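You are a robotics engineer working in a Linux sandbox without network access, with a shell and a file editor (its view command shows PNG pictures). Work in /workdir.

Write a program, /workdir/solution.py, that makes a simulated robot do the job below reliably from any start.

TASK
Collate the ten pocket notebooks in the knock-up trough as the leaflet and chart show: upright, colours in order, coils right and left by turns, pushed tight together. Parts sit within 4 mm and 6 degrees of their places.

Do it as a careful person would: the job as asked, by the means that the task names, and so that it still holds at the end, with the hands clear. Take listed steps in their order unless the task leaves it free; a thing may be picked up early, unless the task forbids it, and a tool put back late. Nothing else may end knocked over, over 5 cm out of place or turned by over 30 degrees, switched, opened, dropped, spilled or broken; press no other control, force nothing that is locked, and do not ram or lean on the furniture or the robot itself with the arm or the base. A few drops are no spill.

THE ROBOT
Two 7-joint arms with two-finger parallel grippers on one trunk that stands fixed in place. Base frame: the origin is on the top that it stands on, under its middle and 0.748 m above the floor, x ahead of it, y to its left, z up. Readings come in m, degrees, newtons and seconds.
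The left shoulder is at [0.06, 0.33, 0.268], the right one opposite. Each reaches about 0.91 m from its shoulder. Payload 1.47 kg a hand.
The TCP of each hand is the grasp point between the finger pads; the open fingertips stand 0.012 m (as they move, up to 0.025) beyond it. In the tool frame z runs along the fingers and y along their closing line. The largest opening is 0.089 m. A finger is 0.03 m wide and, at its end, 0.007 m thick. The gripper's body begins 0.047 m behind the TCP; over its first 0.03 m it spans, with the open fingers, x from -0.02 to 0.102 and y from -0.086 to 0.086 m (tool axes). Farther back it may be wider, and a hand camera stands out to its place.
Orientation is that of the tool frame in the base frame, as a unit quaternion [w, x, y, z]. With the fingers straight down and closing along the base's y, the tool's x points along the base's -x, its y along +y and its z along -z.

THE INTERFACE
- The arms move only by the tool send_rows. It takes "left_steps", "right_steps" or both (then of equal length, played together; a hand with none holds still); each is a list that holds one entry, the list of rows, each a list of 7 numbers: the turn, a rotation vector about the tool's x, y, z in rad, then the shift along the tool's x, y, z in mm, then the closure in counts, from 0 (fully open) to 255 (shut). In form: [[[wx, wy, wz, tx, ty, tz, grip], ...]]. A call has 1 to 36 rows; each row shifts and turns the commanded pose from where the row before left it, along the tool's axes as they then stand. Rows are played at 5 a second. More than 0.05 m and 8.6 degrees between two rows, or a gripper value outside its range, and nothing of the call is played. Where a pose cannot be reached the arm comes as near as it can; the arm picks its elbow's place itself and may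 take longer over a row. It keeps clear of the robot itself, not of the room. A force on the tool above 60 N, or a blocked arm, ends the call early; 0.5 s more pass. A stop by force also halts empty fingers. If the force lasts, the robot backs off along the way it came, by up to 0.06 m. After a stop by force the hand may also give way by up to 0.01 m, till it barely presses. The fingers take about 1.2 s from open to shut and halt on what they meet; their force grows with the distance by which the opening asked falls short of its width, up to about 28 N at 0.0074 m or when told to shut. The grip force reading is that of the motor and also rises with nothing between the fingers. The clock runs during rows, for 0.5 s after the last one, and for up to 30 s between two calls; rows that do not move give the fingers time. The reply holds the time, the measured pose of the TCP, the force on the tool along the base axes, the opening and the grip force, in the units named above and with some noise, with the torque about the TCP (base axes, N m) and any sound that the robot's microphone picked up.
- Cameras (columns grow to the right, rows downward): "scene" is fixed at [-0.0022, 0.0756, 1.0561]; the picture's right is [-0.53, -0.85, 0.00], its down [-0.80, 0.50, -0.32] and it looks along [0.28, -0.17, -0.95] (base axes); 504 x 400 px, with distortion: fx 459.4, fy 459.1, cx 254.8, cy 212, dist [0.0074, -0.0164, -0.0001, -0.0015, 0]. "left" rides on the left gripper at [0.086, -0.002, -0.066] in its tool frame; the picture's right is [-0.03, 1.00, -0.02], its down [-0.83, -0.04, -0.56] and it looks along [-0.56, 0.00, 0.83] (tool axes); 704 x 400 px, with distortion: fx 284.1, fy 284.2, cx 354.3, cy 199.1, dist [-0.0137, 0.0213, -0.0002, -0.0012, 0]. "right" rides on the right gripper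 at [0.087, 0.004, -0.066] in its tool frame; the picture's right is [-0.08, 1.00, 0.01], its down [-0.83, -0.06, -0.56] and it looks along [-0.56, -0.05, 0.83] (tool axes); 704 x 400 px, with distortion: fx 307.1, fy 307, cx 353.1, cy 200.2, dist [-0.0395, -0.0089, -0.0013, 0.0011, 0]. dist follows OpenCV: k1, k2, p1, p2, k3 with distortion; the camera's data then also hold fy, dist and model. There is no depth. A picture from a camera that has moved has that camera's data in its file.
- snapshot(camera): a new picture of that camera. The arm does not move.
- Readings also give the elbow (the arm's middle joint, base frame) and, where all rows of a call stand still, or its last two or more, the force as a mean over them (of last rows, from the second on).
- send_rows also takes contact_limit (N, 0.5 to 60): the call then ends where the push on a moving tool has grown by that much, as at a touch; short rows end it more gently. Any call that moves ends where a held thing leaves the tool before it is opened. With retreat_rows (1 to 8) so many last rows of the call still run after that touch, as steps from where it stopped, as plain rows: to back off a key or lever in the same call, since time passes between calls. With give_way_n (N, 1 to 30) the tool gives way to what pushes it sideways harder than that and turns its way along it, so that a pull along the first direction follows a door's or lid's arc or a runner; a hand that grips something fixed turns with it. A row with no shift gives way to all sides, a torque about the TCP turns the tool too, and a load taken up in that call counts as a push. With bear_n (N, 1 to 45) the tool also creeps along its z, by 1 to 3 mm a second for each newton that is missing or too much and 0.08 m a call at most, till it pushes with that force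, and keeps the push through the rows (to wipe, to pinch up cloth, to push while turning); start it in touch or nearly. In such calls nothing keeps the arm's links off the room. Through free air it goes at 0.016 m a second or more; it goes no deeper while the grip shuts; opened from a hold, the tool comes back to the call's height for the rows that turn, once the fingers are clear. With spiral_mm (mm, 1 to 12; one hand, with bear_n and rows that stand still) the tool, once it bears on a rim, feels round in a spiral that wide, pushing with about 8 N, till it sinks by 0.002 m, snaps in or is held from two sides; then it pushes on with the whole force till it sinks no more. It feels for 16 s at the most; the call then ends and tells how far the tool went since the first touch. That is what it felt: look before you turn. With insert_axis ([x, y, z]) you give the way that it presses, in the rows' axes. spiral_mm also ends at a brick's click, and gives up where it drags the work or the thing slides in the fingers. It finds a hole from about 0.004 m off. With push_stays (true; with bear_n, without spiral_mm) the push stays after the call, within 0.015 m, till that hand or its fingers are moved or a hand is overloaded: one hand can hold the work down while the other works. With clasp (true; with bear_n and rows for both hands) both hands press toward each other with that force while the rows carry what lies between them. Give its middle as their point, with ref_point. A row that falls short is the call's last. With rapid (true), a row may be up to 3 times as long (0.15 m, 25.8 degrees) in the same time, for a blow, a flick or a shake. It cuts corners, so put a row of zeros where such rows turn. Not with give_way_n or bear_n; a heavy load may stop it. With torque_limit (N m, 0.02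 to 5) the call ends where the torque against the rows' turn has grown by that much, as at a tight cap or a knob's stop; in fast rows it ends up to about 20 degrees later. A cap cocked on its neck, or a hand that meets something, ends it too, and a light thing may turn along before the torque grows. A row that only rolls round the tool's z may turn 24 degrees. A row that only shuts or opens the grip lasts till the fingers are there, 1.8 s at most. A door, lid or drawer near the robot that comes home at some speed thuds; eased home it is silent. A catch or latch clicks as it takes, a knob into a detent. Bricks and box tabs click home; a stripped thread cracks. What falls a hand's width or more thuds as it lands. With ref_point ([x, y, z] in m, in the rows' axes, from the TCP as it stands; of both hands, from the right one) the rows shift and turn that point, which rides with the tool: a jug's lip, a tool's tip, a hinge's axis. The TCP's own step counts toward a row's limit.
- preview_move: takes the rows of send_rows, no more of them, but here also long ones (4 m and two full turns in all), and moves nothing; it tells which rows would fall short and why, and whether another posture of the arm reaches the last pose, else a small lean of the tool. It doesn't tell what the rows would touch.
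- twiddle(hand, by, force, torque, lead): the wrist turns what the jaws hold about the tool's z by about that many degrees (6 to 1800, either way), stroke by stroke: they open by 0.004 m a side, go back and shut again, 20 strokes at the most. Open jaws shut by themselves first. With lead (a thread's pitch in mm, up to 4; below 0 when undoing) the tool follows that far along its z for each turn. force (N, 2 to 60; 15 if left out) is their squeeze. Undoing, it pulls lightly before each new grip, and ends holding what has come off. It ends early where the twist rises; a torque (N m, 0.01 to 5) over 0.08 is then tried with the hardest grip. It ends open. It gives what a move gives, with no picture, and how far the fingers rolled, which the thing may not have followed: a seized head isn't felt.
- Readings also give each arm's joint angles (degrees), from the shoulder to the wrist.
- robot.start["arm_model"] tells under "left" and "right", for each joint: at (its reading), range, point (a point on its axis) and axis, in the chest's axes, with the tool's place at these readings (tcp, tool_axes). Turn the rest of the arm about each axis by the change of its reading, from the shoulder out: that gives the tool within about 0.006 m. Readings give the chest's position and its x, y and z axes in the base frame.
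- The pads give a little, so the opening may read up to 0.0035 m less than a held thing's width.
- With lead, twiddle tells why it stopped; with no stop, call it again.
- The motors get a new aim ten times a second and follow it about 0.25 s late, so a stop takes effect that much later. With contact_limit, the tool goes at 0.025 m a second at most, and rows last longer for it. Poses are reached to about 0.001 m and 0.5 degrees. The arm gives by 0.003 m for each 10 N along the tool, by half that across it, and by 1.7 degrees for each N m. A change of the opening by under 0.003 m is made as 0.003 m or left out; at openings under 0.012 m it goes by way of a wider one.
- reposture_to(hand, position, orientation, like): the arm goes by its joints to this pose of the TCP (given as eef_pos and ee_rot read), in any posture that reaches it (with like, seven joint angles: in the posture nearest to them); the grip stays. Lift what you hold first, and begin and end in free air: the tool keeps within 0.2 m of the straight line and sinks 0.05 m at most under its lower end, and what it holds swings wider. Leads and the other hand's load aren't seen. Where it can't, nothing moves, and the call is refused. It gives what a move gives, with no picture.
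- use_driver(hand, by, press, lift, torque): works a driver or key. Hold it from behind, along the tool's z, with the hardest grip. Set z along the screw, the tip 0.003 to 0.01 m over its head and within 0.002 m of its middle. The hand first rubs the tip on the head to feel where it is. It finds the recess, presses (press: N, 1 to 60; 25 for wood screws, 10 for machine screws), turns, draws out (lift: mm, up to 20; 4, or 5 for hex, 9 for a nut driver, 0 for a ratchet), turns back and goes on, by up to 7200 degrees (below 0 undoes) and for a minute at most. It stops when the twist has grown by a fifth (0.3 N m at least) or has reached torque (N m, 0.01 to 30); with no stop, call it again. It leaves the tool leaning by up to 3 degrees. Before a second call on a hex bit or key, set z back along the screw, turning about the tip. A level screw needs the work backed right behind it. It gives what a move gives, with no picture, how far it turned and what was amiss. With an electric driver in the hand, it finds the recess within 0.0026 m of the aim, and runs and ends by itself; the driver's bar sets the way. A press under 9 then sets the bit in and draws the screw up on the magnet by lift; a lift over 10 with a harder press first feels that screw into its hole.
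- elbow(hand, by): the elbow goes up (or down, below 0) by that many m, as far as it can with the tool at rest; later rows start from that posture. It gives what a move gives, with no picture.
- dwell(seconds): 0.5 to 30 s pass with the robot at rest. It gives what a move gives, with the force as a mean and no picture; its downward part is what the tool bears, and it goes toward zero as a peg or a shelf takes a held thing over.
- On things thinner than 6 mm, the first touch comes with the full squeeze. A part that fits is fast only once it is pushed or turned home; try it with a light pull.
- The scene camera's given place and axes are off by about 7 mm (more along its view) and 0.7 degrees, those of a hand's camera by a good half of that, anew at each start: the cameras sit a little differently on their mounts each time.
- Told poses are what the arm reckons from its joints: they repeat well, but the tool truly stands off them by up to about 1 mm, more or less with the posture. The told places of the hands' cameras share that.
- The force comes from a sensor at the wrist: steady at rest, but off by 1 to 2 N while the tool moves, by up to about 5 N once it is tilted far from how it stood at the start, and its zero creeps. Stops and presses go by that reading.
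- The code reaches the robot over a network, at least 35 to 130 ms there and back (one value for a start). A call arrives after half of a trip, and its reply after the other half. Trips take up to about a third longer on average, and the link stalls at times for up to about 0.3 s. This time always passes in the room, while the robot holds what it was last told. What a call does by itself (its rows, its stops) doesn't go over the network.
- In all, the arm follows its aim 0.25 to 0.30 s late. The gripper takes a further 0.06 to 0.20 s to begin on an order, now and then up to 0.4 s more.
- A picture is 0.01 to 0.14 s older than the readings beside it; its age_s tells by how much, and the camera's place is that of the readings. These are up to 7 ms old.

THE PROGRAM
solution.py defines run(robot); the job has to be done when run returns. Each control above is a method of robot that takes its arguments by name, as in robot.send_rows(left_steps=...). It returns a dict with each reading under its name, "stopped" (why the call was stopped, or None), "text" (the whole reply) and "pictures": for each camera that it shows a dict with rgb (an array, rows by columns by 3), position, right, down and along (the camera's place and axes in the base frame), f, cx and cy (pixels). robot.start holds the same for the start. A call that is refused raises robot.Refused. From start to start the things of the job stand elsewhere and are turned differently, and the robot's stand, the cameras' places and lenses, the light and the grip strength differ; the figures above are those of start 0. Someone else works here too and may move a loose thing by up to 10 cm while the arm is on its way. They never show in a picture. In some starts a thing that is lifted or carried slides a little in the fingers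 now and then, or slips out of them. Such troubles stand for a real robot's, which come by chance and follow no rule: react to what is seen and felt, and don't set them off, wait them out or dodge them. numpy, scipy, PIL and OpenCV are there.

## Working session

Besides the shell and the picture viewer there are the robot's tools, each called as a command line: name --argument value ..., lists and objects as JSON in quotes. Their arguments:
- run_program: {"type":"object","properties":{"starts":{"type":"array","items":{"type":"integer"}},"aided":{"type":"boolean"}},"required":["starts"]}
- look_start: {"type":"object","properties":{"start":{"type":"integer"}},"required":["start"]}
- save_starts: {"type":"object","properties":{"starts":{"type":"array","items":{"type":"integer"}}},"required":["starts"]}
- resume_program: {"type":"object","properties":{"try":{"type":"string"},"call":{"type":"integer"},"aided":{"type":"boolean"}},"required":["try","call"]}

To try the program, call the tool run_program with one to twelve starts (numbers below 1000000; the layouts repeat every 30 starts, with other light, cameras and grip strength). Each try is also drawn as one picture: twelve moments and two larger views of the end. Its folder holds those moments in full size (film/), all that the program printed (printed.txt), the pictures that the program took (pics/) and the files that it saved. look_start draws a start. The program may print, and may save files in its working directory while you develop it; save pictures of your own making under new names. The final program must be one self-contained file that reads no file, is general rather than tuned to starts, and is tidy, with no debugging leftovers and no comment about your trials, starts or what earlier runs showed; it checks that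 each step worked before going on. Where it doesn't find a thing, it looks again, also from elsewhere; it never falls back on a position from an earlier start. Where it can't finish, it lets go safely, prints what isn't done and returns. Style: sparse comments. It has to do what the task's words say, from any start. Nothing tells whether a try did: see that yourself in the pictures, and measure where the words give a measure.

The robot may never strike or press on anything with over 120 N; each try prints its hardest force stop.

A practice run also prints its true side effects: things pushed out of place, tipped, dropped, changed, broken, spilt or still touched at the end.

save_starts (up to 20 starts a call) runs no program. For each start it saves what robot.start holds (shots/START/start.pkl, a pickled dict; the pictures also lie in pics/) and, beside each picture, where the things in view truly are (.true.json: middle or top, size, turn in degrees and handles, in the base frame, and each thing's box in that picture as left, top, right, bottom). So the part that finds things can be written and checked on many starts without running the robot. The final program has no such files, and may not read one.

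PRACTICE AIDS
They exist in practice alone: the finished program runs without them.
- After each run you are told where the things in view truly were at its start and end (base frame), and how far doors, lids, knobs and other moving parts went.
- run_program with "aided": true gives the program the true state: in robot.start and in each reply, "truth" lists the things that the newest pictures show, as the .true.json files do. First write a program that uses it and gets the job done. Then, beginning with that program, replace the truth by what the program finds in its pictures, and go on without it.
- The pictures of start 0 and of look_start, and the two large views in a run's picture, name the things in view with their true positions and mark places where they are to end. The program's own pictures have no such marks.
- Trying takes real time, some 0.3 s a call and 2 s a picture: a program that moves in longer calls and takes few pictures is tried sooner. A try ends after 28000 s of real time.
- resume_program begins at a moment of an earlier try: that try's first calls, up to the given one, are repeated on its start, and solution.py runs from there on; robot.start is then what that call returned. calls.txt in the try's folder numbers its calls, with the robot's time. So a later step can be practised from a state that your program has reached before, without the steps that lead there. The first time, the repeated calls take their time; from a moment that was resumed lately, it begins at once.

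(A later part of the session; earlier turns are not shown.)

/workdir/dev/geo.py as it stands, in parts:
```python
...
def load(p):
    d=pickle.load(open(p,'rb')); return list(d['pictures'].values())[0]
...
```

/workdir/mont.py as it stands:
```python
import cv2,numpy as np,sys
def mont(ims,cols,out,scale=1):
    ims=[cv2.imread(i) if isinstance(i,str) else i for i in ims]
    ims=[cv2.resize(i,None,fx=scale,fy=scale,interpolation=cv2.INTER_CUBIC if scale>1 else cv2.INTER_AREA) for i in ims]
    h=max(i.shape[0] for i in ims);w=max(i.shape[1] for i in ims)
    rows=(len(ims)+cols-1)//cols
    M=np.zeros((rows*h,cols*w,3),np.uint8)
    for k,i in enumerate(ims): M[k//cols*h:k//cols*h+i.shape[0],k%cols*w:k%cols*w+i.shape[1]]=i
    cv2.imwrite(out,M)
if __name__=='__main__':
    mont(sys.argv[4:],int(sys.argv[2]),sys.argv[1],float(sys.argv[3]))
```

```bash
cd /workdir; cat > dev/base1.py <<'E'
import numpy as np, cv2, pickle
from scipy.spatial.transform import Rotation as Rot
X,Y,Z=np.eye(3)
DOWN=np.diag([1.,-1,-1])
SIDE={'left':1,'right':-1}
def unit(v):
    v=np.asarray(v,float); return v/np.linalg.norm(v)
def quat_R(q): return Rot.from_quat([q[1],q[2],q[3],q[0]]).as_matrix()
def R_quat(R):
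    q=Rot.from_matrix(R).as_quat(); return [float(q[3]),float(q[0]),float(q[1]),float(q[2])]
def rot(axis,deg): return Rot.from_rotvec(unit(axis)*np.radians(deg)).as_matrix()
def T(p=(0,0,0),R=np.eye(3)):
    M=np.eye(4); M[:3,:3]=R; M[:3,3]=p; return M
inv=np.linalg.inv
def wrap(a): return (a+180)%360-180
def split(R):
    ax=np.cross(-Z,R[:,2]); n=np.linalg.norm(ax)
    sw=ax/max(n,1e-9)*np.arctan2(n,-R[2,2])
    x=Rot.from_rotvec(-sw).apply(R[:,0])
    return sw,np.degrees(np.arctan2(x[1],x[0]))
def join(sw,az): return Rot.from_rotvec(sw).as_matrix()@rot(Z,az)@DOWN
class Bot:
    def __init__(s,robot):
        s.r=robot; s.last=robot.start; s.grip={'left':0,'right':0}; s.n=0
        s.mount={}
        for h in s.grip:
            c=robot.start['pictures'][h]
            s.mount[h]=inv(s.pose(h))@T(c['position'],Rot.from_matrix(np.array([c['right'],c['down'],c['along']]).T).as_matrix())
    def pose(s,h): return T(s.last[h+'_eef_pos'],quat_R(s.last[h+'_ee_rot']))
    def outward(s,h,M):
        w=M[:3,3]-0.2*M[:3,2]-[0.06,0.33*SIDE[h],0]; return np.degrees(np.arctan2(w[1],w[0]))
    def rows(s,h,way,step=0.04,ang=8):
        A=s.pose(h); out=[]
        sw,az=split(A[:3,:3]); ref=s.outward(h,A)+SIDE[h]*s.last[h+'_joint angles'][6]; az=ref+wrap(az-ref)
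        for B in way:
            sw2,az2=split(B[:3,:3]); ref=s.outward(h,B)
            if abs(wrap(az2-az))<20: ref=az
            az2=ref+wrap(az2-ref)
            p,q=A[:3,3].copy(),B[:3,3]
            n=max(1,int(np.ceil(max(np.linalg.norm(q-p)/step,np.hypot(az2-az,np.degrees(np.linalg.norm(sw2-sw)))/ang))))
            for f in np.arange(1,n+1)/n:
                N=T(p+f*(q-p),join(sw+f*(sw2-sw),az+f*(az2-az))); D=inv(A)@N
                out.append([*map(float,Rot.from_matrix(D[:3,:3]).as_rotvec()),*map(float,D[:3,3]*1000),s.grip[h]]); A=N
            sw,az=sw2,az2
        return out
    def go(s,h,*way,step=0.04,ang=7.2,tag='',**k):
        rows=s.rows(h,way,step,ang)
        for i in range(0,len(rows),36):
            s.last=s.r.send_rows(**{h+'_steps':[rows[i:i+36]]},**k)
            if s.last['stopped']: print('STOP',s.last['stopped']); break
        A=s.pose(h); E=inv(way[-1])@A
        extra=[l for l in s.last['text'].split('\n') if not l.startswith(('left_','right_','chest','time','head','left joints','right joints'))]
        print(tag,h,'err',(E[:3,3]*1000).round(1),np.degrees(Rot.from_matrix(E[:3,:3]).as_rotvec()).round(2),s.last[h+'_joint angles'],'F',s.last[h+'_ft_force'],'open',s.last[h+'_opening'],s.last[h+'_grasp_force'],'t',s.last['time'],extra)
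    def jaws(s,h,g,n=1):
        s.grip[h]=g
        s.last=s.r.send_rows(**{h+'_steps':[[[0,0,0,0,0,0,g]]*n]})
        print(h,'grip',g,s.last[h+'_opening'],s.last[h+'_grasp_force'],'F',s.last[h+'_ft_force'],s.last[h+'_wrist_torque'],'t',s.last['time'])
    def jump(s,h,M,like=None):
        k={'like':[float(x) for x in like]} if like else {}
        try:
            s.last=s.r.reposture_to(hand=h,position=[float(x) for x in M[:3,3]],orientation=R_quat(M[:3,:3]),**k)
            print(h,'jump',s.last['stopped'],s.last[h+'_joint angles'],s.last['time'])
        except s.r.Refused as e: print('refused',e)
    def snap(s,cam,name):
        r=s.r.snapshot(camera=cam); pic=r['pictures'][cam]
        pickle.dump({k:v for k,v in r.items()},open(f'{name}.pkl','wb'))
        return r
    def view(s,h,eye,at,down):
        z=unit(np.array(at)-eye); x=unit(np.cross(down,z))
        return T(eye,np.array([x,np.cross(z,x),z]).T)@inv(s.mount[h])
def cell_truth(robot):
    nb={tuple(t['centre']):t for t in robot.start['truth'] if t['name']=='pocket notebook'}
    C=np.array(list(nb)); t=list(nb.values())[0]
    c=C.mean(0); a=np.radians(t['yaw']+90); v=np.array([-np.sin(a),np.cos(a),0])
    L=C[(C-c)@v>0].mean(0)-C[(C-c)@v<0].mean(0); v=unit([L[0],L[1],0]); u=np.cross(v,[0,0,1])
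    s=np.sort((C-c)@u)@np.repeat([-2,-1,0,1,2],2)/20/.04
    z=np.mean([t['foot_top_z'][0],c[2]-.062*s,t['foot_top_z'][1]-.124*s])
    return T([c[0],c[1],z],np.array([u,v,Z]).T),s
E
cat dev/base1.py > solution.py; cat >> solution.py <<'E'
def run(robot):
    b=Bot(robot)
    C,s=cell_truth(robot)
    pickle.dump((C,s),open('cell.pkl','wb'))
    park={'left':T([0.3,0.36,0.40],join(0*X,-45)),'right':T([0.27,-0.45,0.40],join(0*X,45))}
    for h in park:
        b.jump(h,park[h],[0,-35,0,110,0,80,-45])
    for h in ('right','left'):
        g=SIDE[h]
        b.go(h,T([0.22,-0.02,0.40],join(0*X,180))); b.snap(h,h+'0')
        if h=='right':
            b.go(h,C@b.view(h,[0.03,-0.08,0.40],[0.27,-0.225,0.23],Z)); b.snap(h,'chart')
        b.go(h,C@b.view(h,[-0.14,0.04*g,0.33],[0.05,0.04*g,0.05],X)); b.snap(h,h+'1')
        b.go(h,C@b.view(h,[0,-0.08*g,0.33],[0,0.11*g,0.05],g*Y)); b.snap(h,h+'2')
        b.go(h,C@b.view(h,[0,0.09*g,0.35],[0,0.11*g,0.05],g*Y)); b.snap(h,h+'3')
        b.go(h,C@b.view(h,[0.02,0.05*g,0.34],[0.0,0.05*g,0.05],-X)); b.snap(h,h+'4')
        b.go(h,C@b.view(h,[0.15,0.04*g,0.34],[-0.04,0.04*g,0.05],-X)); b.snap(h,h+'5')
        r=robot.preview_move(**{h+'_steps':[b.rows(h,[C@T([-0.08*s,0.2*g,z],join(0*X,-90*g)) for z in (0.3,0.11)],0.1,30)]})
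        print({k:v for k,v in r.items() if k!='pictures'})
        b.go(h,park[h])
E
```

```text
(no output)
```

run_program --starts '[0,25,13,11]' --aided true

```text
start 0: the program ran to its end; ended at 48 s after 32 calls; force stops 0; side effects: none; picture: runs/005_start0/film.png
truly, at the start (base frame, m): pocket notebook middle [0.308, 0.08, 0.066], turned -97.0 degrees; pocket notebook middle [0.348, 0.076, 0.066], turned -97.0 degrees; pocket notebook middle [0.389, 0.071, 0.066], turned -97.0 degrees; pocket notebook middle [0.227, 0.09, 0.066], turned -97.0 degrees; pocket notebook middle [0.181, -0.308, 0.066], turned -97.0 degrees; pocket notebook middle [0.222, -0.312, 0.066], turned -97.0 degrees; pocket notebook middle [0.262, -0.317, 0.066], turned -97.0 degrees; pocket notebook middle [0.303, -0.322, 0.066], turned -97.0 degrees; pocket notebook middle [0.267, 0.085, 0.066], turned -97.0 degrees; pocket notebook middle [0.344, -0.326, 0.066], turned -97.0 degrees; collating chart middle [0.525, -0.372, 0.196], turned -97.0 degrees; leaflet middle [0.573, 0.045, 0.201], turned -97.0 degrees
truly, at the end (base frame, m): pocket notebook middle [0.308, 0.08, 0.066], turned -97.0 degrees; pocket notebook middle [0.348, 0.076, 0.066], turned -97.0 degrees; pocket notebook middle [0.389, 0.071, 0.066], turned -97.0 degrees; pocket notebook middle [0.227, 0.09, 0.066], turned -97.0 degrees; pocket notebook middle [0.181, -0.308, 0.066], turned -97.0 degrees; pocket notebook middle [0.222, -0.312, 0.066], turned -97.0 degrees; pocket notebook middle [0.262, -0.317, 0.066], turned -97.0 degrees; pocket notebook middle [0.303, -0.322, 0.066], turned -97.0 degrees; pocket notebook middle [0.267, 0.085, 0.066], turned -97.0 degrees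; pocket notebook middle [0.344, -0.326, 0.066], turned -97.0 degrees; leaflet middle [0.573, 0.045, 0.201], turned -97.0 degrees; collating chart middle [0.525, -0.372, 0.196], turned -97.0 degrees
] [ 0.06  0.24 -0.3 ] [-59.9, -19.1, 106.3, 100.5, 17.1, 74.8, 38.2] F [0.2, -0.3, 0.5] open 0.0887 0.1 t 45.1 []
{'stopped': None, 'text': 'every row is in reach', 'every row is in reach': '', 'truth': [{'name': 'pocket notebook', 'centre': [0.308, 0.08, 0.066], 'size': [0.081, 0.008, 0.127], 'yaw': -97.0, 'tilt': 1, 'foot_top_z': [0.002, 0.129]}, {'name': 'pocket notebook', 'centre': [0.348, 0.076, 0.066], 'size': [0.081, 0.008, 0.127], 'yaw': -97.0, 'tilt': 1, 'foot_top_z': [0.002, 0.129]}, {'name': 'pocket notebook', 'centre': [0.389, 0.071, 0.066], 'size': [0.081, 0.008, 0.127], 'yaw': -97.0, 'tilt': 1, 'foot_top_z': [0.002, 0.129]}, {'name': 'pocket notebook', 'centre': [0.227, 0.09, 0.066], 'size': [0.081, 0.008, 0.127], 'yaw': -97.0, 'tilt': 1, 'foot_top_z': [0.002, 0.129]}, {'name': 'pocket notebook', 'centre': [0.181, -0.308, 0.066], 'size': [0.081, 0.008, 0.127], 'yaw': -97.0, 'tilt': 1, 'foot_top_z': [0.002, 0.129]}, {'name': 'pocket notebook', 'centre': [0.222, -0.312, 0.066], 'size': [0.081, 0.008, 0.127], 'yaw': -97.0, 'tilt': 1, 'foot_top_z': [0.002, 0.129]}, {'name': 'pocket notebook', 'centre': [0.262, -0.317, 0.066], 'size': [0.081, 0.008, 0.127], 'yaw': -97.0, 'tilt': 1, 'foot_top_z': [0.002, 0.129]}, {'name': 'pocket notebook', 'centre': [0.303, -0.322, 0.066], 'size': [0.081, 0.008, 0.127], 'yaw': -97.0, 'tilt': 1, 'foot_top_z': [0.002, 0.129]}, {'name': 'pocket notebook', 'centre': [0.267, 0.085, 0.066], 'size': [0.081, 0.008, 0.127], 'yaw': -97.0, 'tilt': 1, 'foot_top_z': [0.002, 0.129]}, {'name': 'pocket notebook', 'centre': [0.344, -0.326, 0.066], 'size':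 [0.081, 0.008, 0.127], 'yaw': -97.0, 'tilt': 1, 'foot_top_z': [0.002, 0.129]}, {'name': 'leaflet', 'centre': [0.573, 0.045, 0.201], 'size': [0.423, 0.194, 0.267], 'yaw': -97.0, 'tilt': 0, 'foot_top_z': [0.067, 0.334]}, {'name': 'collating chart', 'centre': [0.525, -0.372, 0.196], 'size': [0.351, 0.188, 0.259], 'yaw': -97.0, 'tilt': 0, 'foot_top_z': [0.067, 0.326]}]}
STOP stopped in row 5 (left hand): the arm was blocked (forearm on something outside); the commanded pose is now the measured one
 left err [254.5 203.   88.2] [  1.07   1.06 -28.43] [-67.2, 28.7, 127.6, 118.1, -24.1, 80.9, 51.5] F [0.1, -0.3, 0.3] open 0.0887 0.1 t 47.8 ['the left forearm leant on something, up to 84 N', 'hardest press of base, trunk or arm so far: 45 N', 'stops so far: 1', 'stopped in row 5 (left hand): the arm was blocked (forearm on something outside); the commanded pose is now the measured one']

start 25: the program ran to its end; ended at 47 s after 32 calls; force stops 0; side effects: none; picture: runs/005_start25/film.png
truly, at the start (base frame, m): pocket notebook middle [0.144, 0.161, 0.069], turned -54.0 degrees; pocket notebook middle [0.176, 0.184, 0.069], turned -54.0 degrees; pocket notebook middle [0.208, 0.208, 0.069], turned -54.0 degrees; pocket notebook middle [0.08, 0.113, 0.069], turned -54.0 degrees; pocket notebook middle [0.317, -0.209, 0.069], turned -54.0 degrees; pocket notebook middle [0.349, -0.185, 0.069], turned -54.0 degrees; pocket notebook middle [0.381, -0.162, 0.069], turned -54.0 degrees; pocket notebook middle [0.414, -0.138, 0.069], turned -54.0 degrees; pocket notebook middle [0.112, 0.137, 0.069], turned -54.0 degrees; pocket notebook middle [0.446, -0.114, 0.069], turned -54.0 degrees; leaflet middle [0.367, 0.315, 0.203], turned -53.0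 degrees; collating chart middle [0.606, -0.02, 0.202], turned -52.0 degrees
truly, at the end (base frame, m): pocket notebook middle [0.144, 0.161, 0.069], turned -54.0 degrees; pocket notebook middle [0.176, 0.184, 0.069], turned -54.0 degrees; pocket notebook middle [0.208, 0.208, 0.069], turned -54.0 degrees; pocket notebook middle [0.08, 0.113, 0.069], turned -54.0 degrees; pocket notebook middle [0.317, -0.209, 0.069], turned -54.0 degrees; pocket notebook middle [0.349, -0.185, 0.069], turned -54.0 degrees; pocket notebook middle [0.381, -0.162, 0.069], turned -54.0 degrees; pocket notebook middle [0.414, -0.138, 0.069], turned -54.0 degrees; pocket notebook middle [0.112, 0.137, 0.069], turned -54.0 degrees; pocket notebook middle [0.446, -0.114, 0.069], turned -54.0 degrees; leaflet middle [0.367, 0.315, 0.203], turned -53.0 degrees
the measured one']
 left err [0.2 0.3 0.8] [-0.22  0.09 -0.04] [-7.7, -68.7, 65.1, 133.1, 29.7, 81.3, 68.5] F [-0.2, 0.0, -0.2] open 0.0888 0.0 t 42.5 ['hardest press of base, trunk or arm so far: 126 N', 'stops so far: 1']
 left err [-0.1 -0.4 -0.1] [ 0.19 -0.2  -0.08] [-15.8, -45.3, 47.6, 131.1, 31.7, 83.6, 51.3] F [-0.2, 0.0, -0.4] open 0.0888 0.1 t 44.3 ['hardest press of base, trunk or arm so far: 126 N', 'stops so far: 1']
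{'stopped': None, 'text': 'every row is in reach', 'every row is in reach': '', 'truth': [{'name': 'pocket notebook', 'centre': [0.144, 0.161, 0.069], 'size': [0.079, 0.008, 0.124], 'yaw': -54.0, 'tilt': 1, 'foot_top_z': [0.007, 0.131]}, {'name': 'pocket notebook', 'centre': [0.176, 0.184, 0.069], 'size': [0.079, 0.008, 0.124], 'yaw': -54.0, 'tilt': 1, 'foot_top_z': [0.007, 0.131]}, {'name': 'pocket notebook', 'centre': [0.208, 0.208, 0.069], 'size': [0.079, 0.008, 0.124], 'yaw': -54.0, 'tilt': 1, 'foot_top_z': [0.007, 0.131]}, {'name': 'pocket notebook', 'centre': [0.08, 0.113, 0.069], 'size': [0.079, 0.008, 0.124], 'yaw': -54.0, 'tilt': 1, 'foot_top_z': [0.007, 0.131]}, {'name': 'pocket notebook', 'centre': [0.317, -0.209, 0.069], 'size': [0.079, 0.008, 0.124], 'yaw': -54.0, 'tilt': 1, 'foot_top_z': [0.007, 0.131]}, {'name': 'pocket notebook', 'centre': [0.349, -0.185, 0.069], 'size': [0.079, 0.008, 0.124], 'yaw': -54.0, 'tilt': 1, 'foot_top_z': [0.007, 0.131]}, {'name': 'pocket notebook', 'centre': [0.381, -0.162, 0.069], 'size': [0.079, 0.008, 0.124], 'yaw': -54.0, 'tilt': 1, 'foot_top_z': [0.007, 0.131]}, {'name': 'pocket notebook', 'centre': [0.414, -0.138, 0.069], 'size': [0.079, 0.008, 0.124], 'yaw': -54.0, 'tilt': 1, 'foot_top_z': [0.007, 0.131]}, {'name': 'pocket notebook', 'centre': [0.112, 0.137, 0.069], 'size': [0.079, 0.008, 0.124], 'yaw': -54.0, 'tilt': 1, 'foot_top_z': [0.007, 0.131]}, {'name': 'pocket notebook', 'centre': [0.446, -0.114, 0.069], 'size': [0.079, 0.008, 0.124], 'yaw': -54.0, 'tilt': 1, 'foot_top_z': [0.007, 0.131]}, {'name': 'leaflet', 'centre': [0.367, 0.315, 0.203], 'size': [0.416, 0.191, 0.262], 'yaw': -53.0, 'tilt': 0, 'foot_top_z': [0.072, 0.334]}, {'name': 'collating chart', 'centre': [0.606, -0.02, 0.202], 'size': [0.354, 0.189, 0.261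], 'yaw': -52.0, 'tilt': 0, 'foot_top_z': [0.072, 0.333]}]}
 left err [ 0.4  0.1 -0.2] [0.04 0.11 0.18] [1.9, -43.2, -4.9, 124.2, -3.3, 98.8, -47.4] F [-0.1, 0.0, 0.0] open 0.0888 0.0 t 47.2 ['hardest press of base, trunk or arm so far: 126 N', 'stops so far: 1']

start 13: the program ran to its end; ended at 48 s after 32 calls; force stops 0; side effects: none; picture: runs/005_start13/film.png
truly, at the start (base frame, m): pocket notebook middle [0.323, 0.181, 0.076], turned -97.0 degrees; pocket notebook middle [0.366, 0.175, 0.076], turned -97.0 degrees; pocket notebook middle [0.409, 0.17, 0.076], turned -97.0 degrees; pocket notebook middle [0.237, 0.192, 0.076], turned -97.0 degrees; pocket notebook middle [0.186, -0.205, 0.076], turned -97.0 degrees; pocket notebook middle [0.229, -0.21, 0.076], turned -97.0 degrees; pocket notebook middle [0.272, -0.216, 0.076], turned -97.0 degrees; pocket notebook middle [0.315, -0.222, 0.076], turned -97.0 degrees; pocket notebook middle [0.28, 0.186, 0.076], turned -97.0 degrees; pocket notebook middle [0.358, -0.227, 0.076], turned -97.0 degrees; leaflet middle [0.591, 0.141, 0.214], turned -97.0 degrees; collating chart middle [0.539, -0.281, 0.21], turned -98.0 degrees
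truly, at the end (base frame, m): pocket notebook middle [0.323, 0.181, 0.076], turned -97.0 degrees; pocket notebook middle [0.366, 0.175, 0.076], turned -97.0 degrees; pocket notebook middle [0.409, 0.17, 0.076], turned -97.0 degrees; pocket notebook middle [0.237, 0.192, 0.076], turned -97.0 degrees; pocket notebook middle [0.186, -0.205, 0.076], turned -97.0 degrees; pocket notebook middle [0.229, -0.21, 0.076], turned -97.0 degrees; pocket notebook middle [0.272, -0.216, 0.076], turned -97.0 degrees; pocket notebook middle [0.315, -0.222, 0.076], turned -97.0 degrees; pocket notebook middle [0.28, 0.186, 0.076], turned -97.0 degrees; pocket notebook middle [0.358, -0.227, 0.076], turned -97.0 degrees; collating chart middle [0.539, -0.281, 0.21], turned -98.0 degrees; leaflet middle [0.591, 0.141, 0.214], turned -97.0 degrees
 [19.5, -15.3, 33.6, 121.5, 3.8, 71.9, -44.9] F [0.1, 0.0, -0.2] open 0.0887 0.0 t 37.8 []
 left err [-0.3  0.2  0.1] [-0.29  0.01  0.2 ] [21.8, -39.5, 1.5, 150.9, 29.7, 61.8, -85.0] F [0.1, -0.3, -0.1] open 0.0887 0.1 t 39.7 []
 left err [0.2 0.1 0.3] [-0.07  0.24 -0.14] [-1.2, -62.1, 56.4, 146.8, 35.0, 58.8, 25.6] F [-0.6, 0.6, 0.0] open 0.0887 0.1 t 43.3 []
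 left err [ 0.2  0.5 -1.3] [ 0.19 -0.04  0.19] [-33.9, -20.8, 70.4, 111.2, 18.6, 80.5, 24.9] F [0.2, -0.1, -0.2] open 0.0887 0.0 t 45.1 []
{'stopped': None, 'text': 'every row is in reach', 'every row is in reach': '', 'truth': [{'name': 'pocket notebook', 'centre': [0.323, 0.181, 0.076], 'size': [0.086, 0.009, 0.134], 'yaw': -97.0, 'tilt': 1, 'foot_top_z': [0.009, 0.143]}, {'name': 'pocket notebook', 'centre': [0.366, 0.175, 0.076], 'size': [0.086, 0.009, 0.134], 'yaw': -97.0, 'tilt': 1, 'foot_top_z': [0.009, 0.143]}, {'name': 'pocket notebook', 'centre': [0.409, 0.17, 0.076], 'size': [0.086, 0.009, 0.134], 'yaw': -97.0, 'tilt': 1, 'foot_top_z': [0.009, 0.143]}, {'name': 'pocket notebook', 'centre': [0.237, 0.192, 0.076], 'size': [0.086, 0.009, 0.134], 'yaw': -97.0, 'tilt': 1, 'foot_top_z': [0.009, 0.143]}, {'name': 'pocket notebook', 'centre': [0.186, -0.205, 0.076], 'size': [0.086, 0.009, 0.134], 'yaw': -97.0, 'tilt': 1, 'foot_top_z': [0.009, 0.143]}, {'name': 'pocket notebook', 'centre': [0.229, -0.21, 0.076], 'size': [0.086, 0.009, 0.134], 'yaw': -97.0, 'tilt': 1, 'foot_top_z': [0.009, 0.143]}, {'name': 'pocket notebook', 'centre': [0.272, -0.216, 0.076], 'size': [0.086, 0.009, 0.134], 'yaw': -97.0, 'tilt': 1, 'foot_top_z': [0.009, 0.143]}, {'name': 'pocket notebook', 'centre': [0.315, -0.222, 0.076], 'size': [0.086, 0.009, 0.134], 'yaw': -97.0, 'tilt': 1, 'foot_top_z': [0.009, 0.143]}, {'name': 'pocket notebook', 'centre': [0.28, 0.186, 0.076], 'size': [0.086, 0.009, 0.134], 'yaw': -97.0, 'tilt': 1, 'foot_top_z': [0.009, 0.143]}, {'name': 'pocket notebook', 'centre': [0.358, -0.227, 0.076], 'size': [0.086, 0.009, 0.134], 'yaw': -97.0, 'tilt': 1, 'foot_top_z': [0.009, 0.143]}, {'name': 'leaflet', 'centre': [0.591, 0.141, 0.214], 'size': [0.446, 0.205, 0.282], 'yaw':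 -97.0, 'tilt': 0, 'foot_top_z': [0.073, 0.355]}, {'name': 'collating chart', 'centre': [0.539, -0.281, 0.21], 'size': [0.372, 0.199, 0.274], 'yaw': -98.0, 'tilt': 0, 'foot_top_z': [0.073, 0.347]}]}
 left err [-1.3  0.   1.5] [-0.27  0.24 -0.08] [-14.3, -43.2, 3.5, 124.5, 2.8, 98.7, -56.2] F [0.1, 0.0, -0.3] open 0.0887 0.1 t 48.0 []

start 11: the program ran to its end; ended at 51 s after 32 calls; force stops 0; side effects: none; picture: runs/005_start11/film.png
truly, at the start (base frame, m): pocket notebook middle [0.331, 0.177, 0.064], turned -80.0 degrees; pocket notebook middle [0.368, 0.184, 0.064], turned -80.0 degrees; pocket notebook middle [0.404, 0.19, 0.064], turned -80.0 degrees; pocket notebook middle [0.257, 0.164, 0.064], turned -80.0 degrees; pocket notebook middle [0.325, -0.23, 0.064], turned -80.0 degrees; pocket notebook middle [0.362, -0.223, 0.064], turned -80.0 degrees; pocket notebook middle [0.399, -0.217, 0.064], turned -80.0 degrees; pocket notebook middle [0.436, -0.211, 0.064], turned -80.0 degrees; pocket notebook middle [0.294, 0.171, 0.064], turned -80.0 degrees; pocket notebook middle [0.473, -0.204, 0.064], turned -80.0 degrees; leaflet middle [0.599, 0.207, 0.199], turned -82.0 degrees; collating chart middle [0.663, -0.18, 0.195], turned -80.0 degrees
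truly, at the end (base frame, m): pocket notebook middle [0.331, 0.177, 0.064], turned -80.0 degrees; pocket notebook middle [0.368, 0.184, 0.064], turned -80.0 degrees; pocket notebook middle [0.404, 0.19, 0.064], turned -80.0 degrees; pocket notebook middle [0.257, 0.164, 0.064], turned -80.0 degrees; pocket notebook middle [0.325, -0.23, 0.064], turned -80.0 degrees; pocket notebook middle [0.362, -0.223, 0.064], turned -80.0 degrees; pocket notebook middle [0.399, -0.217, 0.064], turned -80.0 degrees; pocket notebook middle [0.436, -0.211, 0.064], turned -80.0 degrees; pocket notebook middle [0.294, 0.171, 0.064], turned -80.0 degrees; pocket notebook middle [0.473, -0.204, 0.064], turned -80.0 degrees; leaflet middle [0.599, 0.207, 0.199], turned -82.0 degrees
[24.9, -4.5, 22.8, 115.0, 1.2, 68.5, -32.7] F [0.4, 0.2, -0.1] open 0.0889 0.0 t 40.2 []
 left err [-0.2  0.   0.3] [-0.01  0.37  0.43] [25.6, -38.0, 0.3, 153.7, 32.5, 49.0, -72.7] F [0.8, -0.1, 0.3] open 0.0889 0.2 t 41.9 []
 left err [ 0.3 -0.6  0. ] [ 0.18  0.01 -0.1 ] [-12.3, -49.3, 63.8, 140.1, 22.1, 50.9, 46.2] F [0.7, 0.2, 0.4] open 0.0889 0.1 t 45.5 []
 left err [-0.4  1.7  1.2] [ 0.17 -0.04  0.12] [-44.2, -10.5, 79.8, 110.3, 9.1, 72.2, 42.3] F [0.4, -0.5, 0.0] open 0.0889 0.1 t 48.1 []
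{'stopped': None, 'text': 'every row is in reach', 'every row is in reach': '', 'truth': [{'name': 'pocket notebook', 'centre': [0.331, 0.177, 0.064], 'size': [0.074, 0.007, 0.116], 'yaw': -80.0, 'tilt': 1, 'foot_top_z': [0.006, 0.123]}, {'name': 'pocket notebook', 'centre': [0.368, 0.184, 0.064], 'size': [0.074, 0.007, 0.116], 'yaw': -80.0, 'tilt': 1, 'foot_top_z': [0.006, 0.123]}, {'name': 'pocket notebook', 'centre': [0.404, 0.19, 0.064], 'size': [0.074, 0.007, 0.116], 'yaw': -80.0, 'tilt': 1, 'foot_top_z': [0.006, 0.123]}, {'name': 'pocket notebook', 'centre': [0.257, 0.164, 0.064], 'size': [0.074, 0.007, 0.116], 'yaw': -80.0, 'tilt': 1, 'foot_top_z': [0.006, 0.123]}, {'name': 'pocket notebook', 'centre': [0.325, -0.23, 0.064], 'size': [0.074, 0.007, 0.116], 'yaw': -80.0, 'tilt': 1, 'foot_top_z': [0.006, 0.123]}, {'name': 'pocket notebook', 'centre': [0.362, -0.223, 0.064], 'size': [0.074, 0.007, 0.116], 'yaw': -80.0, 'tilt': 1, 'foot_top_z': [0.006, 0.123]}, {'name': 'pocket notebook', 'centre': [0.399, -0.217, 0.064], 'size': [0.074, 0.007, 0.116], 'yaw': -80.0, 'tilt': 1, 'foot_top_z': [0.006, 0.123]}, {'name': 'pocket notebook', 'centre': [0.436, -0.211, 0.064], 'size': [0.074, 0.007, 0.116], 'yaw': -80.0, 'tilt': 1, 'foot_top_z': [0.006, 0.123]}, {'name': 'pocket notebook', 'centre': [0.294, 0.171, 0.064], 'size': [0.074, 0.007, 0.116], 'yaw': -80.0, 'tilt': 1, 'foot_top_z': [0.006, 0.123]}, {'name': 'pocket notebook', 'centre': [0.473, -0.204, 0.064], 'size': [0.074, 0.007, 0.116], 'yaw': -80.0, 'tilt': 1, 'foot_top_z': [0.006, 0.123]}, {'name': 'leaflet', 'centre': [0.599, 0.207, 0.199], 'size': [0.402, 0.184, 0.254], 'yaw': -82.0, 'tilt': 0, 'foot_top_z': [0.072, 0.326]}, {'name': 'collating chart', 'centre': [0.663, -0.18, 0.195], 'size': [0.332, 0.178, 0.245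], 'yaw': -80.0, 'tilt': 0, 'foot_top_z': [0.072, 0.317]}]}
 left err [-0.6  0.4  0.3] [-0.26 -0.02  0.03] [-14.6, -43.0, 4.0, 124.1, 2.9, 99.0, -56.4] F [0.6, -0.1, -0.2] open 0.0889 0.1 t 51.1 []
```

```bash
cd /workdir; for s in 0 25; do grep -v truth runs/005_start$s/printed.txt | sed 's/open.* t /t /; s/err.*\] \[\(.*\] F\)/[\1/' | cut -c1-190; done; grep -h -o "'text': '[^']*'" runs/005_start*/printed.txt; ls runs/005_start25/film; python3 mont.py v/a.jpg 3 1 runs/005_start0/film/11* runs/005_start25/film/0[78]* 
```

```text
left jump None [-6.4, -43.0, -0.4, 124.2, -0.3, 98.6, -51.5] 2.5
right jump None [-8.0, -44.6, -11.6, 124.1, -8.3, 99.6, -62.6] 7.5
 right [42.9, -24.2, 14.7, 111.0, 6.1, 92.8, -123.8] F [0.3, -0.2, -0.1] t 11.9 []
 right [23.6, -38.3, 1.2, 131.4, -21.0, 75.1, -119.1] F [0.5, 0.0, 0.5] t 14.3 []
 right [43.5, -47.8, 2.6, 149.3, 2.3, 77.7, -132.8] F [-0.1, -0.3, -0.2] t 16.3 []
 right [17.9, -36.1, 19.2, 140.9, 11.4, 73.7, -57.5] F [-0.1, -0.4, -0.2] t 19.6 []
 right [12.4, -63.1, -17.3, 162.7, 15.2, 73.4, -88.1] F [1.2, -0.6, 0.9] t 21.3 []
 right [-0.9, -93.3, 47.2, 164.1, 39.2, 75.2, 13.4] F [0.9, -0.6, 1.2] t 24.8 []
 right [-30.8, -46.9, 44.8, 135.1, 30.5, 82.6, 1.7] F [0.0, -0.3, -0.3] t 26.5 []
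 right [-22.2, -43.1, -4.4, 124.2, -2.8, 98.9, -70.7] F [0.1, -0.1, -0.6] t 28.9 []
 left [39.9, -17.9, 20.4, 105.4, 6.0, 91.2, -120.6] F [-0.1, 0.2, 0.2] t 33.3 []
 left [41.0, -9.4, 23.0, 120.3, 5.0, 67.2, -122.6] F [0.2, 0.2, 0.6] t 34.8 []
 left [38.0, 3.1, 26.4, 107.6, -2.7, 69.1, -29.0] F [0.2, 0.0, 0.0] t 38.0 []
 left [38.1, -29.1, 5.0, 147.7, 36.0, 46.7, -73.5] F [0.8, 0.1, 0.1] t 39.7 []
 left [-4.9, -39.5, 70.0, 133.6, 15.0, 46.8, 51.8] F [0.1, -0.4, 0.1] t 43.2 []
 left [-59.9, -19.1, 106.3, 100.5, 17.1, 74.8, 38.2] F [0.2, -0.3, 0.5] t 45.1 []
STOP stopped in row 5 (left hand): the arm was blocked (forearm on something outside); the commanded pose is now the measured one
 left [-67.2, 28.7, 127.6, 118.1, -24.1, 80.9, 51.5] F [0.1, -0.3, 0.3] t 47.8 ['the left forearm leant on something, up to 84 N', 'hardest press of base, trunk or arm so far: 45 N', 'stops 
left jump None [-7.9, -43.0, 0.4, 124.3, 0.3, 98.5, -52.4] 2.5
right jump None [-7.7, -44.3, -11.8, 124.0, -8.3, 99.8, -62.4] 5.7
 right [43.0, -24.2, 14.7, 111.3, 5.8, 92.4, -123.4] F [0.0, -0.1, -0.2] t 10.1 []
 right [35.1, -16.1, 8.5, 114.7, -16.3, 61.9, -133.9] F [-0.4, -0.5, 0.1] t 12.0 []
 right [47.7, -31.6, 7.4, 137.7, 2.0, 72.7, -160.2] F [-0.4, -0.1, -0.1] t 13.9 []
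 right [31.5, -17.9, 23.0, 125.0, 6.5, 73.5, -72.2] F [-0.1, -0.1, -0.1] t 17.2 []
 right [26.0, -17.6, -4.7, 131.4, 26.7, 77.1, -111.4] F [-0.3, 0.3, 0.3] t 18.8 []
 right [15.8, -57.8, 37.8, 159.1, 38.8, 47.1, -8.5] F [-1.1, -0.4, -0.6] t 22.4 []
 right [-9.6, -14.6, 53.7, 115.6, 13.6, 73.7, 5.4] F [0.1, -0.1, 0.0] t 24.1 []
 right [-9.3, -43.9, -11.2, 124.0, -7.7, 99.4, -63.4] F [-0.2, 0.0, -0.1] t 27.4 []
 left [38.4, -17.5, 21.7, 105.1, 6.4, 91.5, -120.8] F [-0.4, 0.1, -0.1] t 31.8 []
 left [33.5, -26.0, 28.3, 130.8, 12.3, 73.4, -90.9] F [-0.3, -0.1, -0.2] t 33.5 []
 left [11.8, -25.0, 38.8, 127.5, 16.8, 73.6, -13.7] F [-0.3, 0.0, -0.1] t 36.8 []
STOP stopped in row 5 (left hand): the arm was blocked (forearm on something outside); the commanded pose is now the measured one
 left [21.5, -48.3, 29.9, 148.7, 27.9, 63.2, -22.0] F [-0.1, -0.1, -0.2] t 39.0 ['the left forearm leant on something, up to 128 N', 'hardest press of base, trunk or arm so far: 126 N', 'sto
 left [-7.7, -68.7, 65.1, 133.1, 29.7, 81.3, 68.5] F [-0.2, 0.0, -0.2] t 42.5 ['hardest press of base, trunk or arm so far: 126 N', 'stops so far: 1']
 left [-15.8, -45.3, 47.6, 131.1, 31.7, 83.6, 51.3] F [-0.2, 0.0, -0.4] t 44.3 ['hardest press of base, trunk or arm so far: 126 N', 'stops so far: 1']
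 left [1.9, -43.2, -4.9, 124.2, -3.3, 98.8, -47.4] F [-0.1, 0.0, 0.0] t 47.2 ['hardest press of base, trunk or arm so far: 126 N', 'stops so far: 1']
'text': 'every row is in reach'
'text': 'every row is in reach'
'text': 'every row is in reach'
'text': 'every row is in reach'
'text': 'every row is in reach'
'text': 'every row is in reach'
'text': 'every row is in reach'
00_0s.png
01_6s.png
02_6s.png
03_12s.png
04_17s.png
05_22s.png
06_22s.png
07_32s.png
08_37s.png
09_42s.png
10_42s.png
11_47s.png
```

View /workdir/v/a.jpg

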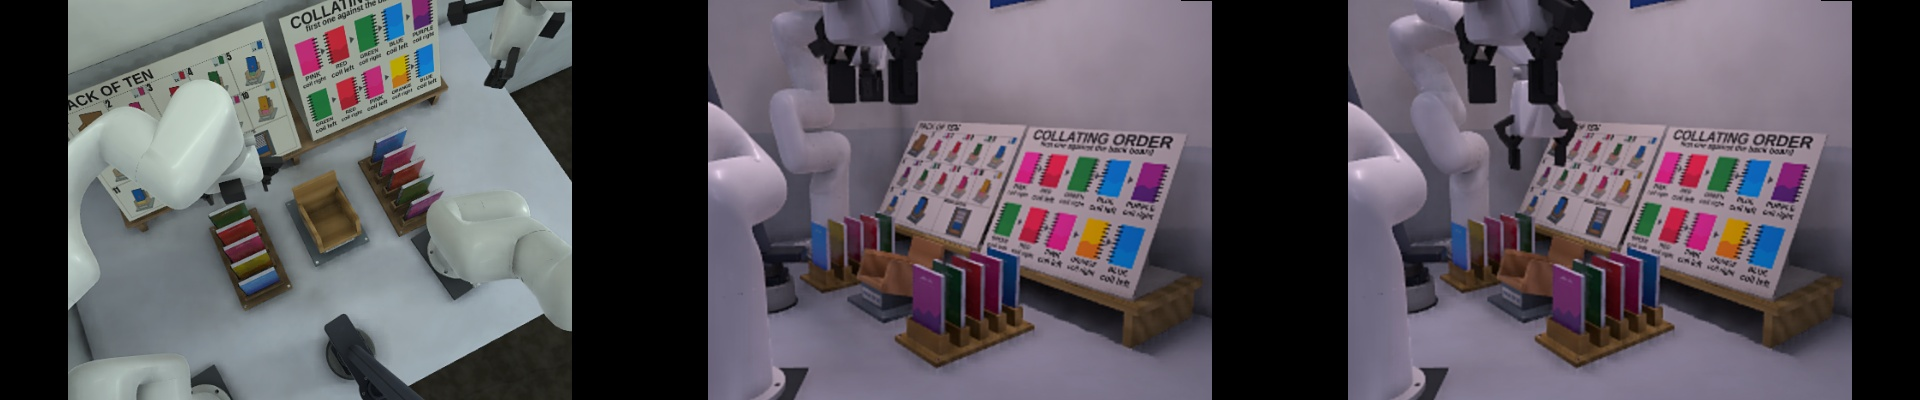

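```bash
cd /workdir; cat > dev/kin.py <<'E'
import numpy as np,pickle,json
from scipy.spatial.transform import Rotation as Rot
def fk(m,q,chest=np.array([0,0,0.2682])):
    R=np.eye(3); t=chest.copy(); P=[];A=[]
    for i in range(7):
        p=np.array(m['point'][i]); a=np.array(m['axis'][i])
        P.append(R@p+t); A.append(R@a)
        Q=Rot.from_rotvec(a*np.radians(q[i]-m['at'][i])).as_matrix()
        t=t+R@(p-Q@p); R=R@Q
    return np.array(P),np.array(A),R@m['tcp']+t,R@np.array(m['tool_axes']).T
def cell(s):
    T={}
    for c in ['scene','left','right']:
        for t in json.load(open(f'/workdir/shots/{s}/pics/000_{c}.true.json'))['things']:
            T[(t['name'],tuple(t['centre']))]=t
    nb=[t for t in T.values() if t['name']=='pocket notebook']; t=nb[0]
    C=np.array([t['centre'] for t in nb])
    c=C.mean(0); a=np.radians(t['yaw']+90); v=np.array([-np.sin(a),np.cos(a),0])
    L=C[(C-c)@v>0].mean(0)-C[(C-c)@v<0].mean(0); v=L/np.linalg.norm(L); u=np.cross(v,[0,0,1]); F=np.array([u,v,[0,0,1]]).T
    k=np.sort((C-c)@u)@np.repeat([-2,-1,0,1,2],2)/20/.04
    M=np.eye(4); M[:3,:3]=F; M[:3,3]=[c[0],c[1],t['foot_top_z'][0]]
    return M,k
E
python3 - <<'E'
import sys; sys.path.insert(0,'dev')
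from kin import *
import cv2
from mont import mont
np.set_printoptions(suppress=True,precision=3)
for s,q in ((0,[-67.2, 28.7, 127.6, 118.1, -24.1, 80.9, 51.5]),(25,[21.5, -48.3, 29.9, 148.7, 27.9, 63.2, -22.0]),(25,[0,0,0,0,0,0,0])):
    m=pickle.load(open(f'shots/{s}/start.pkl','rb'))['arm_model']['left']
    P,A,p,R=fk(m,q); C,k=cell(s)
    print(s,P[2:], ((P[2:]-C[:3,3])@C[:3,:3])[:2],p)
print(A,R)
ims=[]
for s in (0,1,4,5,8,12,15,19,22,27,28,29):
    d=pickle.load(open(f'shots/{s}/start.pkl','rb')); c=d['pictures']['scene']; C,k=cell(s)
    u,v=np.meshgrid(np.arange(0.7,-0.7,-.004),np.arange(1.0,-0.2,-.004),indexing='ij')
    W=np.stack([u,v,-0.008+0*u],-1)@C[:3,:3].T+C[:3,3]-c['position']
    z=W@c['along']; im=cv2.remap(np.array(c['rgb'])[...,::-1],(W@c['right']/z*c['f']+c['cx']).astype('f'),(W@c['down']/z*c['f']+c['cy']).astype('f'),1)
    for vv in (0.4,0.5,0.6,0.7,0.8): x=int((1-vv)/.004); cv2.line(im,(x,0),(x,350),(0,255,255) if vv==0.5 else (0,0,255),1)
    b=np.linalg.inv(C)@[.06,.33,0,1]; cv2.circle(im,(int((1-b[1])/.004),int((.7-b[0])/.004)),4,(255,0,0),-1)
    cv2.putText(im,str(s),(5,20),0,.7,(0,255,0),2); ims.append(im)
mont(ims,6,'v/a.jpg')
for s in range(30):
    d=pickle.load(open(f'shots/{s}/start.pkl','rb'));C,k=cell(s)
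    print(s,(np.linalg.inv(C)@[.06,.33,0,1])[:2],(np.linalg.inv(C)@[*d['left_elbow'],1])[:2],np.round(d['left_joint angles']).astype(int),np.round(d['right_joint angles']).astype(int))
E
```

```text
0 [[0.114 0.46  0.525]
 [0.142 0.418 0.541]
 [0.302 0.106 0.558]
 [0.302 0.106 0.558]
 [0.332 0.036 0.462]] [[-0.235  0.555  0.523]
 [-0.203  0.516  0.539]] [0.336 0.037 0.312]
25 [[-0.144  0.41   0.463]
 [-0.125  0.375  0.497]
 [ 0.137  0.141  0.487]
 [ 0.137  0.141  0.487]
 [ 0.211  0.079  0.411]] [[-0.083  0.572  0.456]
 [-0.09   0.532  0.49 ]] [0.231 0.048 0.266]
25 [[ 0.06   0.33   0.561]
 [ 0.113  0.33   0.561]
 [ 0.035  0.33   0.904]
 [ 0.035  0.33   0.904]
 [-0.041  0.33   1.001]] [[0.033 0.386 0.554]
 [0.075 0.355 0.554]] [-0.041  0.33   1.151]
[[ 0.  0. -1.]
 [ 0.  1.  0.]
 [-0. -0. -1.]
 [ 0.  1.  0.]
 [-0. -0. -1.]
 [ 0.  1.  0.]
 [-0.  0. -1.]] [[-1. -0.  0.]
 [ 0. -1. -0.]
 [ 0. -0.  1.]]
0 [-0.275  0.42 ] [-0.26   0.407] [  38   -6    4  110    0   76 -138] [-61 -23  43 123  16  75 155]
1 [-0.328  0.278] [-0.416  0.375] [  45  -35  -24  123  -14   89 -155] [  48  -16  -10  110   -3   86 -141]
2 [-0.312  0.354] [-0.348  0.428] [  58  -25  -21  124   -9   80 -140] [  88  -41  -51  123  -31   86 -132]
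3 [-0.3    0.383] [-0.341  0.429] [  44  -22   -9  117   -3   84 -144] [  64  -31  -38  128  -19   78 -145]
4 [-0.105  0.406] [-0.108  0.498] [  62  -27  -24  120  -10   85 -138] [  61  -26  -22  116  -10   88 -139]
5 [-0.309  0.233] [-0.353  0.46 ] [  83  -58  -41  124  -35  104 -131] [  50  -16  -12  116   -3   80 -141]
6 [-0.296  0.34 ] [-0.328  0.417] [  62  -25  -23  115  -10   89 -139] [  64  -31  -36  123  -18   84 -146]
7 [-0.128  0.387] [-0.155  0.478] [  51  -28  -16  115   -7   93 -144] [  62  -27  -23  116  -10   89 -139]
8 [-0.274  0.465] [-0.265  0.453] [  38   -7    4  112    0   75 -139] [-65 -20  43 119  14  76 153]
9 [-0.133  0.359] [-0.18   0.478] [  45  -34  -26  133  -15   79 -154] [  45  -14   -7  108   -2   86 -142]
10 [-0.253  0.312] [-0.288  0.454] [  70  -36  -46  127  -25   81 -146] [  65  -31  -27  128  -14   81 -137]
11 [-0.241  0.397] [-0.296  0.446] [  26  -24   -8  131   -4   73 -160] [  59  -25  -22  124   -9   79 -139]
12 [-0.259  0.43 ] [-0.172  0.379] [  30   10   11   84   -2   86 -139] [-69 -27  43 114  18  87 150]
13 [-0.28   0.314] [-0.254  0.491] [  92  -42  -52  121  -32   88 -130] [  58  -22  -19  110   -7   90 -140]
14 [-0.009  0.38 ] [-0.001  0.492] [  54  -32  -19  121  -10   89 -142] [  75  -41  -51  114  -31   94 -150]
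15 [-0.132  0.383] [-0.133  0.438] [  52  -19  -26  121   -8   76 -150] [  61  -30  -24  124  -12   84 -138]
16 [-0.151  0.316] [-0.256  0.23 ] [-44 -36  26 134  15  79 155] [  35  -10    4  108    1   81 -141]
17 [-0.126  0.378] [-0.192  0.493] [  42  -36  -13  128   -7   88 -147] [  50  -16  -11  115   -3   81 -141]
18 [-0.135  0.371] [-0.145  0.484] [  65  -31  -25  115  -13   94 -138] [  48  -16  -10  117   -3   79 -141]
19 [-0.308  0.333] [-0.345  0.376] [  44  -21   -9  113   -3   88 -144] [  62  -28  -24  117  -11   88 -138]
20 [-0.136  0.35 ] [-0.136  0.459] [  62  -30  -33  115  -16   90 -148] [  37  -11    2  110    0   81 -141]
21 [-0.183  0.393] [-0.154  0.481] [  72  -25  -42  121  -16   79 -144] [  59  -26  -21  123   -9   81 -139]
22 [-0.279  0.263] [-0.38   0.321] [  31  -33  -16  134   -9   78 -160] [  55  -20  -17  124   -6   75 -140]
23 [-0.33   0.299] [-0.333  0.395] [  74  -24  -49  119  -18   78 -149] [  66  -21  -37  121  -13   76 -146]
24 [-0.242  0.329] [-0.324  0.399] [  39  -31   -9  120   -4   91 -149] [  57  -23  -20  122   -8   80 -140]
25 [0.033 0.386] [0.05  0.503] [  54  -33  -19  127  -10   85 -142] [ 111  -44  -76   90  -44  100 -149]
26 [-0.116  0.37 ] [-0.156  0.499] [  52  -37  -18  121  -11   95 -143] [  59  -23  -20  111   -8   90 -140]
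27 [-0.28   0.446] [-0.279  0.443] [  37  -10    3  112    0   78 -140] [  84  -39  -66  116  -36   84 -152]
28 [-0.322  0.223] [-0.404  0.259] [  30  -27  -12  128   -6   78 -160] [  36  -11    3  110    1   81 -141]
29 [-0.355  0.28 ] [-0.392  0.355] [  62  -25  -23  111  -10   92 -139] [  92  -35  -57  118  -29   84 -137]
```

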